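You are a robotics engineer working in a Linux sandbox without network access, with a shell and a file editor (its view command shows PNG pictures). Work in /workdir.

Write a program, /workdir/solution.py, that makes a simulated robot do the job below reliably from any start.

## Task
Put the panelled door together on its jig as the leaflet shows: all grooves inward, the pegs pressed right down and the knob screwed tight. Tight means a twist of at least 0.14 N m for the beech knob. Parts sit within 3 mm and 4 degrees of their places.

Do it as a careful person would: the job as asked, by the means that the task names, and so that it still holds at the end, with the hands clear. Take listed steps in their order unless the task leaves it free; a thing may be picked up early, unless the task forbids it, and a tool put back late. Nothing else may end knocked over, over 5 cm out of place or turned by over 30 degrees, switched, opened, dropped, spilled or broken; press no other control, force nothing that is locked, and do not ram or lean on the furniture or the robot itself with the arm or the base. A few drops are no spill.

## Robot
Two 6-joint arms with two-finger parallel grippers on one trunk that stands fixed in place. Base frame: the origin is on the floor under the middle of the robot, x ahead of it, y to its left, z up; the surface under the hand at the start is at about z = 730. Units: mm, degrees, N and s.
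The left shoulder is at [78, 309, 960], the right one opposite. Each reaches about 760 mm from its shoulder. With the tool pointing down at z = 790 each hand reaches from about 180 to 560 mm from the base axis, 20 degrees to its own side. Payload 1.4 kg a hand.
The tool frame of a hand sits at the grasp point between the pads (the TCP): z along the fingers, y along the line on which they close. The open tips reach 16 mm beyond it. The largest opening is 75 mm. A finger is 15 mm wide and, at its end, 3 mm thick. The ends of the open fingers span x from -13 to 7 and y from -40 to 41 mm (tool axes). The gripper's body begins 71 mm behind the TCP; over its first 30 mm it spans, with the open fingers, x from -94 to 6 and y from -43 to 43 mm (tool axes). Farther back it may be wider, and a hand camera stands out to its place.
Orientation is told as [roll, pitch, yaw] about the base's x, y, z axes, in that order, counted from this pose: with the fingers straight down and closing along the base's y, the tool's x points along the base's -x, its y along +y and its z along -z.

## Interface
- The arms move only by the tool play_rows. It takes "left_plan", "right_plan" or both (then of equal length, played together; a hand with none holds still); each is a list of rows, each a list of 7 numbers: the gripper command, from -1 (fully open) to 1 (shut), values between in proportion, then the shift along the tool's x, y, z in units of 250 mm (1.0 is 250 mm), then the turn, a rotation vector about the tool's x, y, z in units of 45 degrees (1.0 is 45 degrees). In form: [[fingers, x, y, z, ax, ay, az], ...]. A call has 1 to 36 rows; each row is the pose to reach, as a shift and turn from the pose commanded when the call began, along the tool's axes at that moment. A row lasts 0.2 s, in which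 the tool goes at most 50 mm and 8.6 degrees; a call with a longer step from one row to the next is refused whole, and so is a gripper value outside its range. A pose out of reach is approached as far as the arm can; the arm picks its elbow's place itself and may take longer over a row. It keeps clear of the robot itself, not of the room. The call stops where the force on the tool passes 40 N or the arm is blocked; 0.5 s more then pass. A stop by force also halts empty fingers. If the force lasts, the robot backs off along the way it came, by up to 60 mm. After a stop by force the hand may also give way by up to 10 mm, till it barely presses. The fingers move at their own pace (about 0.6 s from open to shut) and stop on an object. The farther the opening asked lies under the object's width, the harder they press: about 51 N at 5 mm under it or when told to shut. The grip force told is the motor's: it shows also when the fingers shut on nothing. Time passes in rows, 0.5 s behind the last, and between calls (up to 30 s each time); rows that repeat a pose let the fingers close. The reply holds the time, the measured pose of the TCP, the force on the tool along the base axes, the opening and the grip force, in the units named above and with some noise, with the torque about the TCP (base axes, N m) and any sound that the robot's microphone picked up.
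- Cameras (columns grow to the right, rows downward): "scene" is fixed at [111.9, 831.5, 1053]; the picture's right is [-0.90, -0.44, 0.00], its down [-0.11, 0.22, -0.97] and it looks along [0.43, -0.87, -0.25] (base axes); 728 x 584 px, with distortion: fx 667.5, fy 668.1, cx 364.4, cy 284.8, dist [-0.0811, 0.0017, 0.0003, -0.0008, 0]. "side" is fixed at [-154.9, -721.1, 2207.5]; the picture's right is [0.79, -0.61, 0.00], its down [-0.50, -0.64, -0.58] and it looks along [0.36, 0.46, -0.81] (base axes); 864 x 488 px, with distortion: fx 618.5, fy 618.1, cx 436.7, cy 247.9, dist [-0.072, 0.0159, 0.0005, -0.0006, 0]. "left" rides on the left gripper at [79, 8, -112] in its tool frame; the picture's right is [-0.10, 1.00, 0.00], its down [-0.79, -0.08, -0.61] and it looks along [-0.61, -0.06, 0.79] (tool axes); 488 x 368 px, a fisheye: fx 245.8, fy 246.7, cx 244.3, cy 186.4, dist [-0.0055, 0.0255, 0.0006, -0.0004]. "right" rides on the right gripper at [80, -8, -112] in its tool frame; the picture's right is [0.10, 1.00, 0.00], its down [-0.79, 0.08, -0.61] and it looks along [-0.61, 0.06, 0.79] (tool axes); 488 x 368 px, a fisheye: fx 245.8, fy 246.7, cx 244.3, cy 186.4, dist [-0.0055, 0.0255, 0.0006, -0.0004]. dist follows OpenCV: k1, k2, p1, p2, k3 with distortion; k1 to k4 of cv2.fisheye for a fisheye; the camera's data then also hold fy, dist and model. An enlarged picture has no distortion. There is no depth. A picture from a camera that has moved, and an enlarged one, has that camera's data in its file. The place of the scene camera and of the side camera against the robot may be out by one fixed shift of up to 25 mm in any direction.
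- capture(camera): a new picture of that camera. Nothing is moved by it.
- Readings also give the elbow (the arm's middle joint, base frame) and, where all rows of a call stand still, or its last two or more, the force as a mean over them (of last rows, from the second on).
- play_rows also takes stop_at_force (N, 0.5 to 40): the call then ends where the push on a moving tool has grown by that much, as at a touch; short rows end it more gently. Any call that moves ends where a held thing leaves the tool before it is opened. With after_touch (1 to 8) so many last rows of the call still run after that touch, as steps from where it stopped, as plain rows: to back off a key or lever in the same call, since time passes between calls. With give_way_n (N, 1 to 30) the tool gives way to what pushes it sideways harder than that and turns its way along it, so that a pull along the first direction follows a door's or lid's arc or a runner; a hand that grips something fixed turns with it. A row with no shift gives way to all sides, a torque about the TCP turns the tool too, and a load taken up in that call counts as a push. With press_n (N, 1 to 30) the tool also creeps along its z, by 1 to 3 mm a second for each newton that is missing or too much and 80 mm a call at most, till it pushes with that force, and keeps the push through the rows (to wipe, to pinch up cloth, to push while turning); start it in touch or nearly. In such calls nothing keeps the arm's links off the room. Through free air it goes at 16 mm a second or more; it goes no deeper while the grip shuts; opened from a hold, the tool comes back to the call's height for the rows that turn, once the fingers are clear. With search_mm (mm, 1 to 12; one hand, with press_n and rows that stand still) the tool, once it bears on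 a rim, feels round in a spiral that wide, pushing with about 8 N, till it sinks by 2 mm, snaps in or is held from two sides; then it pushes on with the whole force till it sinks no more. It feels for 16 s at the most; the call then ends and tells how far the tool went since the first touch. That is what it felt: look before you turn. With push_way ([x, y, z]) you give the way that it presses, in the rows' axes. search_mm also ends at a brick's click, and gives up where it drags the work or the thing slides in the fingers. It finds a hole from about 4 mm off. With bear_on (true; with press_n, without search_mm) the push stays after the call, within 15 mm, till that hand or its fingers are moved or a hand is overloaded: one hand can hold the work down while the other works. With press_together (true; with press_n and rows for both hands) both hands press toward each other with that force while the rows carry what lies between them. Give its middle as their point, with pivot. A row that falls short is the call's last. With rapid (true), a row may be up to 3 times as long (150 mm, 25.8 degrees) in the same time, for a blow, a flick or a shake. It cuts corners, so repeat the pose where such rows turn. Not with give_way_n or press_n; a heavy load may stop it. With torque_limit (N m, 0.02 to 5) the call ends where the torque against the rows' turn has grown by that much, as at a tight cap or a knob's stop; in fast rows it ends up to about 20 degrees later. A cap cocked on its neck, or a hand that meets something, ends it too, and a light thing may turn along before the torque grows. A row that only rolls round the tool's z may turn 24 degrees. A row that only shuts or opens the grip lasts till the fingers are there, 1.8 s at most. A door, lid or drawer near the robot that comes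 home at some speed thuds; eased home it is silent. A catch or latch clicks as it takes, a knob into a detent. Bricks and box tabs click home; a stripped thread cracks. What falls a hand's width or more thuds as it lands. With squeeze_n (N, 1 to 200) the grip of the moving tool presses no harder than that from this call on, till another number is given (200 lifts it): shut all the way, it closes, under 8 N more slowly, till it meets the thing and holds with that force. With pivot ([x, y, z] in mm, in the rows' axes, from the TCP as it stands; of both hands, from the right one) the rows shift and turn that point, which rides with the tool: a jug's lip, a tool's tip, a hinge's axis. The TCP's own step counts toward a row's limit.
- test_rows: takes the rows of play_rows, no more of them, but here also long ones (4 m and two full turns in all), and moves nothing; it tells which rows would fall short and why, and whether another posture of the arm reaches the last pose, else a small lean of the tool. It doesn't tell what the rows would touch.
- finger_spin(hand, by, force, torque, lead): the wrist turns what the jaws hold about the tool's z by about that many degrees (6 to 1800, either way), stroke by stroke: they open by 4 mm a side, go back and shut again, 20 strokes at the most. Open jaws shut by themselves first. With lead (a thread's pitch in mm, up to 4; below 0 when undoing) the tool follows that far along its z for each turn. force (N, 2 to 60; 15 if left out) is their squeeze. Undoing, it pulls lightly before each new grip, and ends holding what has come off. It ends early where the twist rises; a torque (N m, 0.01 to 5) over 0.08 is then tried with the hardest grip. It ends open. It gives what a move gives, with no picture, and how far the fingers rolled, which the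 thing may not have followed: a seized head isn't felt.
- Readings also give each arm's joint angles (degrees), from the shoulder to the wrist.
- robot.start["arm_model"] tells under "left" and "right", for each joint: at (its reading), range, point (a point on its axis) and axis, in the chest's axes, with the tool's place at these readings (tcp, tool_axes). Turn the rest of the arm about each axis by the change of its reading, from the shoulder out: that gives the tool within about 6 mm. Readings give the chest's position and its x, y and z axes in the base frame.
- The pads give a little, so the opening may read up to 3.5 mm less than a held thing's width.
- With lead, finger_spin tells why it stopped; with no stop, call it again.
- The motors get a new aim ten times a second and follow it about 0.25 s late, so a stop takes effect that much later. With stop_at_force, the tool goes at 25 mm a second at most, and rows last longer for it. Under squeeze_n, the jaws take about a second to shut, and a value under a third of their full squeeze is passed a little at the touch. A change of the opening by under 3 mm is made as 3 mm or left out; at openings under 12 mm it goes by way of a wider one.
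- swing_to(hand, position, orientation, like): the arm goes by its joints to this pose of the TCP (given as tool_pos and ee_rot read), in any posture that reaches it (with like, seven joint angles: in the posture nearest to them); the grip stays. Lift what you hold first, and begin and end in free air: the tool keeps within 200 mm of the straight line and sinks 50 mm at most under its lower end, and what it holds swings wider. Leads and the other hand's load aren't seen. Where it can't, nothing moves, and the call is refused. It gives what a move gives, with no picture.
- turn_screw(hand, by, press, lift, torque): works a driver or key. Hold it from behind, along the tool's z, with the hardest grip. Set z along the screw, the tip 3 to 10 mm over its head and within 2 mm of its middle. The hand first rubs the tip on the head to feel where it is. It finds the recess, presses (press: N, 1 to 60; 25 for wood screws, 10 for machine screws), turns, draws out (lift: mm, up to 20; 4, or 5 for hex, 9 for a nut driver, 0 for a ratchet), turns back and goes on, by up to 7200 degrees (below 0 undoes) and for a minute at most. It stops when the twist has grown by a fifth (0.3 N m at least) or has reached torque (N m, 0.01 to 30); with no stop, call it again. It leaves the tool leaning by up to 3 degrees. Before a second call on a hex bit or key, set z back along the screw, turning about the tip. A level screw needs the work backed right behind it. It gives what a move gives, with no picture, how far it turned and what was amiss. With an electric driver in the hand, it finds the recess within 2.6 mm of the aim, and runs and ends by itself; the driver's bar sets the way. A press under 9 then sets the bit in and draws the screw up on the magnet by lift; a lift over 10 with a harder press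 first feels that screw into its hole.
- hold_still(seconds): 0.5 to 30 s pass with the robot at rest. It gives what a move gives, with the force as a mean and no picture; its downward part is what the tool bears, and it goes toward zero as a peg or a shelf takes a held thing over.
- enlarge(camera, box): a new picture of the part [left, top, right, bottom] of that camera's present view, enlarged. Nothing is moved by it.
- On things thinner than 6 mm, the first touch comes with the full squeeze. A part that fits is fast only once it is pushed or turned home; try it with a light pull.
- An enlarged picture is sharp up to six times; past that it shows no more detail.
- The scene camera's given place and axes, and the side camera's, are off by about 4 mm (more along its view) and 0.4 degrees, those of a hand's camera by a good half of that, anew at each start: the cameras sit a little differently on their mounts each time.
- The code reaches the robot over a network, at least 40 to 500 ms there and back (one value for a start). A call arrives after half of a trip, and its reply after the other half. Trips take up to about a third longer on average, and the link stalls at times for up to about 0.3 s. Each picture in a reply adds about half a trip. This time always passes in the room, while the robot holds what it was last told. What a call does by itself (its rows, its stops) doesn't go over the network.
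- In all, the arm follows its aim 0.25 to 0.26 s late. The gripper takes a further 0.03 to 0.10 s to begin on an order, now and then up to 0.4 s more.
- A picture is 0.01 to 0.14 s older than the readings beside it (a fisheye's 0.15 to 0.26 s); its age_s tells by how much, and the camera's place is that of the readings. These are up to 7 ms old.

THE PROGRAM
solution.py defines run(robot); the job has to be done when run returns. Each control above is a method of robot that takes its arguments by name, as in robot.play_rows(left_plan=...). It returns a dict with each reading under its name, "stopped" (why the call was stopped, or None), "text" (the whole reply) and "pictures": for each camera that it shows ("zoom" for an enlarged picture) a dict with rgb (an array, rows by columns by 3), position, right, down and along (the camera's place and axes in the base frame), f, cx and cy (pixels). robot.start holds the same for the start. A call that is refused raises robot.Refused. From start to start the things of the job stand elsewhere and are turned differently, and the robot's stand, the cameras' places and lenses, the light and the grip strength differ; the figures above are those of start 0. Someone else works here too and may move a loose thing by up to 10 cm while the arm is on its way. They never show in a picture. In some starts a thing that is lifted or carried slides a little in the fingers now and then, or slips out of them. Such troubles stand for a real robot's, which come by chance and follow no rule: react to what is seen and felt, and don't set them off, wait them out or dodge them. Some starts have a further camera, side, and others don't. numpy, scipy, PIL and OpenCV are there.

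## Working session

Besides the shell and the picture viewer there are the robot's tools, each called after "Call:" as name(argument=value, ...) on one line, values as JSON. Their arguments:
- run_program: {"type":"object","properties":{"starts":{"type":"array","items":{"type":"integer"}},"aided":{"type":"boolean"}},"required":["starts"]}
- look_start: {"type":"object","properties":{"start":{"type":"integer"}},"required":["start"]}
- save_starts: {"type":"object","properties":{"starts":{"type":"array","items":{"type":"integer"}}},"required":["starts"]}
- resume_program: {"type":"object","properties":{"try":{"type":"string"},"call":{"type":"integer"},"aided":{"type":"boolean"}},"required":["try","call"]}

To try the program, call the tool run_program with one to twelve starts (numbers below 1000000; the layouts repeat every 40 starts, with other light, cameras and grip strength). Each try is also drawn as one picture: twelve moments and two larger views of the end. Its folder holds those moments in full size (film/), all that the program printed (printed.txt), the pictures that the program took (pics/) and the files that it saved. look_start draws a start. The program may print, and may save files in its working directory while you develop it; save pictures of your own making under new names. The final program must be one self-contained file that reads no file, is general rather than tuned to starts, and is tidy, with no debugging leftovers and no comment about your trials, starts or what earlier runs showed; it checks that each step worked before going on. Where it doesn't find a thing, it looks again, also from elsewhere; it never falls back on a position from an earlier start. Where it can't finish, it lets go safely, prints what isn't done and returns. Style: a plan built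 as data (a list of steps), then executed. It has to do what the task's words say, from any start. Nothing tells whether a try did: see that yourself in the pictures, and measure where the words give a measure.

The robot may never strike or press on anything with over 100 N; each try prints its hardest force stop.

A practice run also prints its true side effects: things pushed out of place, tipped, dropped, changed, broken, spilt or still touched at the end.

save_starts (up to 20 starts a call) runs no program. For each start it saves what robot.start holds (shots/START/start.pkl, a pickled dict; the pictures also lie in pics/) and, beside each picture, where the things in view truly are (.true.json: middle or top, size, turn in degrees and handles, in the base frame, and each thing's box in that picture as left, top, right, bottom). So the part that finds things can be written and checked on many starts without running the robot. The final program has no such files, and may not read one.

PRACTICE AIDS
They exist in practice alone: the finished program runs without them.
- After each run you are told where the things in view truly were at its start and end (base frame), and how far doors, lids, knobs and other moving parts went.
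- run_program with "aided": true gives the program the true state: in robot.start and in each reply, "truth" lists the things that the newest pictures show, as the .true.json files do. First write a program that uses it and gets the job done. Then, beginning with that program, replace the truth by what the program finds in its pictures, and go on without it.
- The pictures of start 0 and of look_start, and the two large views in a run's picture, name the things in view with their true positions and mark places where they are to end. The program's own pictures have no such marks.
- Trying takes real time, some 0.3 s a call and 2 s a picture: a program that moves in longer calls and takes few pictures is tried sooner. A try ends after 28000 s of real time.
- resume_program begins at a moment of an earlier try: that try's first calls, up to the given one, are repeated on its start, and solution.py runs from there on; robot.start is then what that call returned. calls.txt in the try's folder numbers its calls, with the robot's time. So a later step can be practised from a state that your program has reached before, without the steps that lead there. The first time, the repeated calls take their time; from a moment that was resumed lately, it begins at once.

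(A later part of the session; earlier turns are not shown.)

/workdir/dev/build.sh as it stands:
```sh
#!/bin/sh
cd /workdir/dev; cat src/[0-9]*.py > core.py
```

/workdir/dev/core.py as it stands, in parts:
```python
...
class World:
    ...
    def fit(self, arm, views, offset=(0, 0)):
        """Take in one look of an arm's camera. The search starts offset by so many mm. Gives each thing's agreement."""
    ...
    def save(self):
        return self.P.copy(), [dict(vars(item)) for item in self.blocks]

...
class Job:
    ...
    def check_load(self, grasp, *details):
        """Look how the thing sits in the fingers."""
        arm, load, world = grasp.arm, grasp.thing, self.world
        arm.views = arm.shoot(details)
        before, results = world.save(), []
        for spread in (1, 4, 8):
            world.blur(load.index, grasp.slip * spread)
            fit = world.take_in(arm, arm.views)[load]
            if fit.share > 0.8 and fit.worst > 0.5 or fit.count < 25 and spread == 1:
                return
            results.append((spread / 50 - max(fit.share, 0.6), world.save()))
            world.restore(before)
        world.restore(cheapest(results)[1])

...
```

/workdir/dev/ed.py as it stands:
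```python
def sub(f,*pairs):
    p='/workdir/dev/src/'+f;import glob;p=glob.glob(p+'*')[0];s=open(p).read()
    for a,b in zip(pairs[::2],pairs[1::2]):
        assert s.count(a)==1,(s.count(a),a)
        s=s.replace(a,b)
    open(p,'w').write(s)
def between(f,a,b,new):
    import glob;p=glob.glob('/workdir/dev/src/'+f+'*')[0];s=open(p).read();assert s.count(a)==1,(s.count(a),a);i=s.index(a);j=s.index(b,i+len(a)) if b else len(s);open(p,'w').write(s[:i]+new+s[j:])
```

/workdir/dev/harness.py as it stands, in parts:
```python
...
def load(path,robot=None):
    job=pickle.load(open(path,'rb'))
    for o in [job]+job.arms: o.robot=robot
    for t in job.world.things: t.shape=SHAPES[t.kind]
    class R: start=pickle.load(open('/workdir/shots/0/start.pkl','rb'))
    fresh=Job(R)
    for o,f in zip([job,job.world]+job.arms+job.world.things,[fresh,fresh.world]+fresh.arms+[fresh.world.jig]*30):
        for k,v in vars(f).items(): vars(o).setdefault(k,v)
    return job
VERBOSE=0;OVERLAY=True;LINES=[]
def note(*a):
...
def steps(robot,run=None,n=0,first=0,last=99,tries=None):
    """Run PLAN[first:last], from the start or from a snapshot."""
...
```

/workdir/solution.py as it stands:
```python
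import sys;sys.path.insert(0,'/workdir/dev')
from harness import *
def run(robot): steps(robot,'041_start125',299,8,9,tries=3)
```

```bash
cd /workdir; python3 - <<'E'
s=open('/workdir/dev/harness.py').read()
s=s.replace("    return job\nVERBOSE","    if job.worker not in job.arms: job.worker=job.arms[0]\n    return job\nVERBOSE")
open('/workdir/dev/harness.py','w').write(s)
E
sed -i "s/299,8,9/299,8,12/" solution.py
```

```text
(no output)
```

Call:
resume_program(try="041_start125", call=299)

```text
start 125: the program ran to its end; ended at 1317 s after 170 calls; force stops 0; side effects: none; picture: runs/043_start125/film.png
truly, at the start (base frame, mm): knob stile middle [482.0, -45.0, 766.0], turned -90.0 degrees; end rail middle [397.0, 177.0, 760.0], turned -90.0 degrees; end rail middle [397.0, 317.0, 760.0], turned -90.0 degrees; middle rail middle [397.0, 247.0, 760.0], turned -90.0 degrees; long muntin middle [259.0, 245.0, 760.0], turned -90.0 degrees; short muntin middle [197.0, 225.0, 760.0], turned -90.0 degrees; long panel middle [463.0, -330.0, 759.0], turned -90.0 degrees; short panel middle [287.0, -277.0, 759.0], turned -90.0 degrees; long panel middle [376.0, -330.0, 759.0], turned -90.0 degrees; short panel middle [287.0, -394.0, 759.0], turned -90.0 degrees; walnut peg middle [207.0, -250.0, 769.0], turned -90.0 degrees; walnut peg middle [207.0, -288.0, 769.0], turned -90.0 degrees; walnut peg middle [207.0, -326.0, 769.0], turned -90.0 degrees; walnut peg middle [207.0, -364.0, 769.0], turned -90.0 degrees; beech knob middle [207.0, -417.0, 765.0], turned -90.0 degrees; door jig board middle [335.0, -45.0, 747.0], turned -90.0 degrees
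truly, at the end (base frame, mm): knob stile middle [242.0, -43.0, 766.0], turned -90.0 degrees; end rail middle [323.0, -184.0, 760.0], turned -90.0 degrees; end rail middle [324.0, 96.0, 760.0], turned 90.0 degrees; middle rail middle [324.0, -18.0, 760.0], turned -90.0 degrees; long muntin middle [325.0, -100.0, 760.0], turned -90.0 degrees; short muntin middle [324.0, 38.0, 760.0], turned -90.0 degrees; long panel middle [286.0, -100.0, 759.0], turned 90.0 degrees; short panel middle [286.0, 38.0, 759.0], turned -90.0 degrees; long panel middle [363.0, -101.0, 759.0], turned 90.0 degrees; short panel middle [362.0, 38.0, 759.0], turned 90.0 degrees; walnut peg middle [207.0, -250.0, 769.0], turned -90.0 degrees; walnut peg middle [207.0, -288.0, 769.0], turned -90.0 degrees; walnut peg middle [207.0, -326.0, 769.0], turned -90.0 degrees; walnut peg middle [207.0, -364.0, 769.0], turned -90.0 degrees; beech knob middle [207.0, -417.0, 765.0], turned -90.0 degrees; door jig board middle [335.0, -45.0, 747.0], turned -90.0 degrees
[469 1316s] SNAP 
real 554 s 8@299 9@348 10@388 11@431
```

```bash
cd /workdir; cat runs/043_start125/trace.txt | cut -c1-190
```

```text
[299 0s] ===== 8 short muntin
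[299 0s] > push short muntin at[-137.9  270.4] by[45. -0.]
[303 891s]  look l (-156.5 268.0 49.8|0.2 37.7 -90.4) corr [ 1.6 -0.7 -0.8] hs:19/0.84/0.4 sm:76/0.66/0.2 F(-138.2 270.0 0.0|0.0 0.0 89.8) [-0.4 -0.6 -0.1] 0.0
[310 912s]  look l (-112.7 270.3 57.6|0.9 39.2 -89.7) corr [ 0.6 -0.2 -0.5] sm:76/1.00/1.0 F(-96.3 269.9 0.0|0.0 0.0 90.4) [-0.5  0.4  0.3] 0.0
[310 912s] < push True
[310 912s] > pick short muntin left off0 tilt0
[313 920s]  look l (-98.0 269.1 47.4|0.2 0.4 -89.2) corr [-1.2  0.2 -0.3] sm:75/0.99/0.9 F(-96.2 270.2 0.0|0.0 0.0 90.2) [0.2 1.  0.5] 49.2
[317 932s] < pick True
[318 932s]  look l (-95.7 269.1 48.0|-0.0 -0.1 -89.7) corr [-0.6  0.1 -0.2] sm:38/0.97/0.9 L(-95.8 270.4 27.9|0.3 -0.1 -89.5) [ 0.4 -0.2 -0.5] 29.4
[320 938s]  look l (-92.1 81.7 30.7|-0.4 -0.1 -89.8) corr [-0.2  0.5 -0.4] sm:32/1.00/1.0 L(-92.2 82.9 10.7|-0.1 -0.0 -89.6) [0.  0.2 0.2] 29.4
[322 942s]  look l (-92.6 81.1 21.3|-0.3 -0.0 -90.6) corr [-0.2 -0.4 -0.3] sm:32/0.97/1.0 L(-92.8 82.2 1.4|-0.2 0.0 -90.3) [0.4 0.5 0. ] 29.4
[322 942s] > feed short muntin left off0 tilt0
[326 951s]  look l (-86.7 81.4 19.6|-0.5 -0.4 -90.5) corr [-0.3 -0.   0. ] sm:30/1.00/1.0 L(-86.7 82.4 -0.3|-0.1 -0.3 -90.3) [-1.2  0.5  0.1] 29.7
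[328 955s]  look l (-78.9 80.5 19.8|-0.6 -0.7 -90.3) corr [-0.4  0.1 -0.2] sm:28/1.00/1.0 L(-78.8 81.6 0.0|-0.1 -0.6 -90.0) [-0.2  1.1  1.8] 29.7
[330 959s]  look l (-71.0 80.5 19.9|-0.8 -0.7 -90.3) corr [-0.2 -0.1  0. ] sm:25/1.00/1.0 L(-70.8 81.5 0.3|-0.2 -0.5 -89.9) [-0.3  0.6  0.9] 29.7
[332 964s]  look l (-54.0 80.8 20.0|-0.8 -1.5 -90.3) corr [-0.5  0.1  0.2] sm:23/1.00/1.0 L(-53.5 81.7 0.5|-0.2 -1.3 -90.0) [-0.8  0.4 -0.1] 29.7
[334 969s]  look l (-35.3 81.0 20.1|-1.0 -1.8 -90.5) corr [0.1 0.3 0.1] sm:14/1.00/1.0 L(-34.7 81.9 0.9|-0.4 -1.6 -90.1) [0.4 0.9 1.3] 29.7
[336 973s]  look l (-31.6 81.1 19.7|-1.3 -0.4 -90.4) corr [-0.  -0.2  0.3] sm:13/1.00/1.0 L(-31.5 81.9 0.7|-0.5 -0.1 -89.9) [-0.6  0.6  1.6] 29.7
[336 973s] < feed True
[336 973s] > release short muntin left off0 tilt0
[340 979s]  look l (-31.8 81.6 45.3|-1.2 -0.3 -90.4) corr [-0.4  0.6 -0.7] sm:47/1.00/1.0 F(-31.7 81.5 0.0|0.0 0.0 -90.2) [ 1.4 -1.3  0. ] 38.9
[340 979s] > push short muntin at[-31.7  81.5] by[20.2  0. ]
[343 985s]  look l (-56.9 78.0 45.3|-0.2 -0.3 -90.0) corr [ 0.7 -0.2 -0. ] sm:43/1.00/1.0 F(-31.6 81.4 0.0|0.0 0.0 -90.1) [-0.5  0.1 -1.2] 0.0
[348 998s]  look l (-39.3 80.0 46.3|0.2 -0.1 -90.0) corr [0.5 0.3 0.1] sm:23/0.96/1.0 F(-11.2 81.5 0.0|0.0 0.0 -90.0) [ 0.7  0.2 -0.7] 0.0
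[348 998s] < push True
[348 998s] DONE 8 short muntin (from 299) (-11.2 81.5 0.0|0.0 0.0 -90.0)
[348 998s] ===== 9 second short panel
[348 998s] > pick short panel right off0 tilt0
[352 1017s]  look r (-48.2 -231.3 45.0|-0.1 0.0 89.8) corr [-0.3 -0.  -0.1] sp:68/0.93/0.8 p:19/0.63/0.1 p:20/0.40/0.3 F(-48.3 -232.4 0.0|0.0 0.0 90.0) [-0.2  1.   0.6] 74.9
[356 1029s] < pick True
[357 1029s]  look r (-49.9 -230.3 45.1|-0.1 0.3 90.3) corr [-0.3  1.   0. ] sp:35/1.00/1.0 p:19/0.63/0.1 p:20/0.50/0.4 L(-50.3 -233.7 26.6|0.8 0.4 90.0) [-0.6 -0.5 -0.7] 55.1
[359 1037s]  look r (-105.2 86.2 27.7|-0.6 -0.3 89.9) corr [ 0.3 -0.3 -0.2] sp:39/0.97/0.9 L(-105.3 82.3 9.3|0.4 -0.1 89.8) [ 1.   0.7 -0.4] 55.1
[361 1041s]  look r (-107.4 87.0 19.3|-0.9 -0.4 90.5) corr [-0.3  0.1 -0.3] er:60/0.67/0.6 sp:39/0.87/0.8 L(-107.4 83.9 0.9|-0.5 -0.3 90.3) [-0.6 -0.2  1.1] 55.1
[361 1041s] > feed short panel right off0 tilt0
[365 1050s]  look r (-105.3 85.3 18.1|-0.5 -0.2 90.7) corr [-1.   0.1 -0.7] sp:45/0.93/0.8 L(-105.3 82.7 -0.5|-0.2 -0.3 90.3) [-1.5 -1.   2.7] 55.8
[367 1055s]  look r (-97.7 86.8 18.0|-0.0 -0.6 90.3) corr [0.1 0.4 0.1] hs:81/0.79/0.6 sp:35/0.97/0.8 L(-97.6 84.4 -0.4|-0.3 -0.7 89.9) [-1.2 -1.   0.9] 55.8
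[369 1060s]  look r (-94.1 85.7 17.9|0.3 -0.3 90.4) corr [-0.4  0.5  0.1] hs:83/0.77/0.6 sp:39/0.97/0.9 L(-94.1 83.2 -0.2|-0.5 -0.4 89.9) [-0.7  0.4  2.3] 55.8
[371 1064s]  look r (-89.0 84.6 17.5|-0.1 -0.2 90.4) corr [ 0.1  0.2 -0.1] sp:36/0.97/0.9 L(-89.0 81.9 -0.2|-0.8 -0.4 90.0) [-1.5 -0.4  3. ] 55.8
[373 1069s]  look r (-74.2 83.3 17.6|-0.2 -0.9 90.4) corr [-0.6  0.2  0. ] sp:31/0.97/0.9 L(-74.1 80.7 0.2|-0.6 -1.0 90.0) [-0.6 -1.5  2. ] 55.8
[375 1073s]  look r (-71.5 83.2 17.4|-0.4 -0.3 90.4) corr [-0.1  0.1  0.2] sp:28/1.00/1.0 L(-71.5 80.7 0.1|-0.3 -0.5 90.1) [0.3 0.3 1.4] 55.8
[375 1073s] < feed True
[375 1073s] > release short panel right off0 tilt0
[379 1079s]  look r (-73.0 81.2 38.6|-1.1 -0.1 90.4) corr [ 1.5 -0.8 -0.4] sp:49/0.98/0.9 F(-71.8 80.8 0.0|0.0 0.0 90.1) [-0.4 -0.9  0.3] 64.7
[379 1079s] > push short panel at[-71.8  80.8] by[21.8  0. ]
[382 1085s]  look r (-111.4 81.2 38.7|-0.5 0.1 90.1) corr [ 0.7 -0.  -0.5] hs:69/0.74/0.5 sp:41/1.00/1.0 F(-71.7 80.8 0.0|0.0 0.0 90.0) [-0.1 -1.3  0.3] 0.0
[388 1101s]  look r (-89.0 81.7 40.0|-0.6 0.1 90.1) corr [-0.1  0.  -0.2] hs:68/0.79/0.5 sp:16/1.00/1.0 F(-49.7 81.0 0.0|0.0 0.0 89.8) [ 0.   0.7 -0.3] 0.0
[388 1101s] < push True
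[388 1101s] DONE 9 second short panel (from 348) (-49.7 81.0 0.0|0.0 0.0 89.8)
[388 1101s] ===== 10 second long panel
[388 1101s] > pick long panel right off0 tilt0
[392 1118s]  look r (128.9 -285.4 45.1|-0.5 -0.1 -89.6) corr [ 1.2 -0.5  0. ] lp:94/0.99/0.9 F(127.9 -285.7 0.0|0.0 0.0 89.9) [-0.6  0.  -0.2] 74.9
[396 1130s] < pick True
[397 1130s]  look r (127.2 -285.4 42.0|-0.1 0.5 -90.0) corr [ 0.2 -0.3  0.4] lp:70/1.00/1.0 L(127.0 -284.6 22.2|-0.1 0.4 -90.1) [ 1.5 -0.1 -1.7] 55.4
[400 1143s]  look r (-107.5 -56.6 27.4|-0.4 0.2 90.4) corr [ 0.  -0.3 -0.5] lp:58/0.97/0.9 L(-107.5 -57.6 7.3|0.0 0.1 90.2) [-1.1  0.5 -0.7] 55.4
[402 1147s]  look r (-107.5 -54.4 20.5|-0.4 0.3 90.5) corr [-0.4  0.6 -0.5] er:43/0.65/0.7 lp:65/0.94/0.8 L(-107.7 -55.0 -0.0|0.8 0.0 90.2) [ 0.5 -0.6 -0.6] 55.4
[402 1147s] > feed long panel right off0 tilt0
[406 1156s]  look r (-105.5 -54.8 19.8|-1.3 0.4 90.7) corr [-0.5  0.5 -0.3] lp:67/0.96/0.9 L(-105.7 -55.5 -0.6|0.5 0.1 90.3) [-1.9  0.1  0.6] 55.8
[408 1160s]  look r (-100.9 -55.7 19.5|-1.3 0.0 90.5) corr [-0.1  0.1 -0.1] lp:63/0.97/0.9 L(-101.0 -56.3 -0.7|0.5 -0.3 90.1) [-1.2 -0.2  1.6] 55.8
[410 1164s]  look r (-96.3 -56.1 19.1|-1.3 0.1 90.3) corr [ 0.3  0.  -0.1] lp:59/0.97/0.9 L(-96.4 -56.7 -0.8|0.4 -0.3 89.8) [-0.6 -0.2  1.9] 55.8
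[412 1168s]  look r (-91.1 -55.5 18.7|-1.6 0.3 90.4) corr [ 0.2  0.  -0. ] lp:56/0.93/0.8 L(-91.4 -56.2 -0.8|0.3 -0.1 89.9) [-0.8 -0.1  2.7] 55.8
[414 1173s]  look r (-88.0 -55.4 18.6|-1.3 0.5 90.7) corr [-0.1 -0.1 -0.1] lp:54/0.98/0.9 L(-88.3 -56.1 -0.7|0.4 -0.0 90.2) [-0.2 -0.2  2.4] 55.8
[416 1178s]  look r (-74.0 -55.6 18.5|-1.2 -0.6 90.5) corr [-0.4 -0.3 -0.1] lp:46/0.96/0.9 L(-74.0 -56.1 -0.2|0.4 -1.1 90.1) [-1.7  0.4  0.8] 55.8
[418 1181s]  look r (-70.3 -55.0 18.7|-1.4 0.1 90.6) corr [ 0.  -0.2  0.1] lp:45/0.96/0.9 L(-70.5 -55.5 0.2|0.3 -0.4 90.2) [ 0.7  0.8 -0.5] 55.8
[418 1181s] < feed True
[418 1181s] > release long panel right off0 tilt0
[422 1188s]  look r (-70.8 -55.9 42.2|-1.7 0.2 90.6) corr [ 0.6  0.2 -0.1] lp:70/0.93/0.8 F(-70.6 -55.7 0.0|0.0 0.0 90.3) [-1.   0.2 -0.5] 64.7
[422 1188s] > push long panel at[-70.6 -55.7] by[20.6  0. ]
[425 1194s]  look r (-108.9 -55.3 41.4|-0.2 -0.0 90.0) corr [ 0.9 -0.9 -0.4] lp:57/0.89/0.7 F(-70.8 -55.6 0.0|0.0 0.0 90.2) [0.  0.1 1. ] 0.0
[431 1210s]  look r (-88.7 -54.2 42.6|-0.6 0.5 90.3) corr [ 0.3  0.1 -0.2] lm:85/0.64/0.3 lp:24/0.96/1.0 F(-49.4 -55.7 0.0|0.0 0.0 89.9) [ 0.5 -0.6 -0.1] 0.0
[431 1210s] < push True
[431 1210s] DONE 10 second long panel (from 388) (-49.4 -55.7 0.0|0.0 0.0 89.9)
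[431 1210s] ===== 11 knob stile
[431 1210s] > push end rail at[-90.8 142.3] by[ 0.  -2.3]
[435 1226s]  look l (-86.0 173.8 42.8|-0.1 7.8 0.3) corr [ 1.  -0.5 -0.1] er:43/0.95/0.9 F(-11.7 141.6 -0.0|0.0 0.0 179.3) [ 0.3  0.3 -0.1] 0.0
[440 1238s]  look l (-86.4 173.3 46.1|-0.2 7.8 -0.0) corr [ 0.1 -0.3 -0.1] er:44/0.93/0.8 F(-11.3 139.6 -0.0|0.0 0.0 180.0) [-0.3  0.8  0.3] 0.0
[440 1238s] < push True
[440 1238s] > pick knob stile right off26 tilt-8
[444 1257s]  look r (148.4 26.6 62.7|-2.0 -8.3 -15.0) corr [ 0.7 -0.3  1.4] ks:126/1.00/1.0 er:19/0.79/0.7 F(146.9 0.0 -0.0|0.0 0.0 90.0) [ 0.  -0.3  0.6] 26.1
[449 1273s] < pick True
[450 1273s]  look r (145.3 26.5 54.5|-2.4 -7.6 -14.8) corr [-0.2  0.3 -0.2] ks:120/0.76/0.7 er:19/0.53/0.2 L(145.6 0.1 17.4|-0.0 0.5 90.1) [ 0.4  1.  -1.6] 4.6
[450 1273s]  look r (145.3 26.5 54.5|-2.4 -7.6 -14.8) corr [-0.2  0.3 -0.2] ks:120/0.76/0.7 er:19/0.53/0.2 L(145.6 0.1 17.4|-0.0 1.0 90.1) [ 0.4  1.  -1.6] 4.6
[450 1273s]  look r (145.3 26.5 54.5|-2.4 -7.6 -14.8) corr [-0.2  0.3 -0.2] ks:125/0.65/0.0 er:19/0.53/0.2 L(143.7 0.2 6.4|5.3 -4.9 92.6) [ 0.4  1.  -1.6] 4.6
[452 1280s]  look r (-124.5 25.9 45.6|-2.5 -8.1 -14.8) corr [ 1.3 -0.4 -0.3] ks:0/0.00/0.0 er:51/0.69/0.2 er:73/0.75/0.1 lp:28/0.29/0.3 L(-123.7 -0.6 8.6|-0.2 0.0 90.1) [-0.5 -0.7 -1.5] 4.6
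[454 1285s]  look r (-126.2 27.9 37.4|-2.3 -8.2 -14.5) corr [ 0.1  0.  -0.2] ks:0/0.00/0.0 er:31/0.55/0.4 er:42/0.55/0.5 L(-125.3 1.5 0.3|-0.0 -0.1 90.4) [ 0.7  0.2 -1.1] 4.6
[454 1285s] > feed knob stile right off26 tilt-8
[457 1292s]  look r (-122.4 27.0 36.7|-2.2 -8.1 -14.2) corr [-0.8  0.3  0.1] ks:0/0.00/0.0 er:42/0.55/0.5 er:49/0.59/0.5 L(-121.5 0.7 -0.5|0.1 0.1 90.7) [-1.1 -0.4  1.5] 4.6
[459 1296s]  look r (-117.3 26.6 36.8|-2.3 -8.2 -14.8) corr [-0.4  0.2  0.1] ks:0/0.00/0.0 er:54/0.61/0.0 er:67/0.70/0.2 L(-116.6 0.2 -0.3|0.0 -0.0 90.1) [-1.5 -0.9  2. ] 4.6
[461 1300s]  look r (-113.3 27.0 36.8|-2.3 -8.1 -14.7) corr [-0.4  0.2  0.2] ks:0/0.00/0.0 er:60/0.68/0.0 lp:29/0.21/0.2 sp:22/0.27/0.2 L(-112.6 0.6 -0.3|0.1 0.0 90.2) [-0.9 -1.2  0.6] 4.6
[463 1304s]  look r (-108.4 26.6 36.8|-2.2 -8.1 -14.7) corr [-0.2 -0.   0. ] ks:42/0.21/0.1 er:92/0.79/0.7 sp:22/0.18/0.1 L(-107.7 0.3 -0.2|-5.4 -0.1 93.4) [-0.9 -0.2  1.8] 4.6
[463 1304s]  look r (-108.4 26.6 36.8|-2.2 -8.1 -14.7) corr [-0.2 -0.   0. ] ks:41/0.22/0.1 er:92/0.79/0.7 sp:22/0.18/0.1 L(-107.7 0.3 -0.6|-5.6 0.0 93.4) [-0.9 -0.2  1.8] 4.6
[463 1304s]  look r (-108.4 26.7 36.8|-2.2 -8.1 -14.7) corr [-0.2 -0.   0. ] ks:75/0.09/0.0 er:25/0.52/0.3 er:92/0.79/0.7 sp:22/0.18/0.1 L(-107.4 -1.5 8.2|-14.3 0.4 100.7) [-0.9 -0.2  1.8] 4
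[465 1310s]  look r (-93.5 27.4 36.7|-2.1 -9.2 -14.7) corr [-0.5 -0.   0. ] j:19/0.53/0.1 ks:132/0.98/0.9 L(-92.3 1.4 -0.2|-0.1 -1.2 89.7) [-1.2  0.   0.8] 4.6
[465 1310s] < feed True
[465 1310s] > release knob stile right off26 tilt-8
[469 1316s]  look r (-94.4 27.3 56.6|-2.5 -9.1 -14.7) corr [ 0.8 -0.6  0.2] j:34/0.82/0.0 ks:133/1.00/1.0 F(-93.5 1.6 0.0|0.0 0.0 89.7) [ 0.  -0.3 -0.1] 25.7
[469 1316s] DONE 11 knob stile (from 431) (-93.5 1.6 0.0|0.0 0.0 89.7)
[469 1316s] SNAP 
```

```bash
cd /workdir; export OMP_NUM_THREADS=1; cat > /tmp/e3.py <<'E'
import sys;sys.path.insert(0,'/workdir/dev')
from ed import *
sub('7','''        before, results = world.save(), []
        for spread in (1, 4, 8):''','''        before = world.save()
        results = [(0, before)]
        for spread in (1, 4, 8):''','''            results.append((spread / 50 - max(fit.share, 0.6), world.save()))
''','''            if fit.share > 0.45:
                results.append((spread / 50 - max(fit.share, 0.6), world.save()))
''')
E
python3 /tmp/e3.py; sh dev/build.sh; cat > solution.py <<'E'
import sys;sys.path.insert(0,'/workdir/dev')
from harness import *
def run(robot): steps(robot,tries=3)
E
```

```text
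(no output)
```

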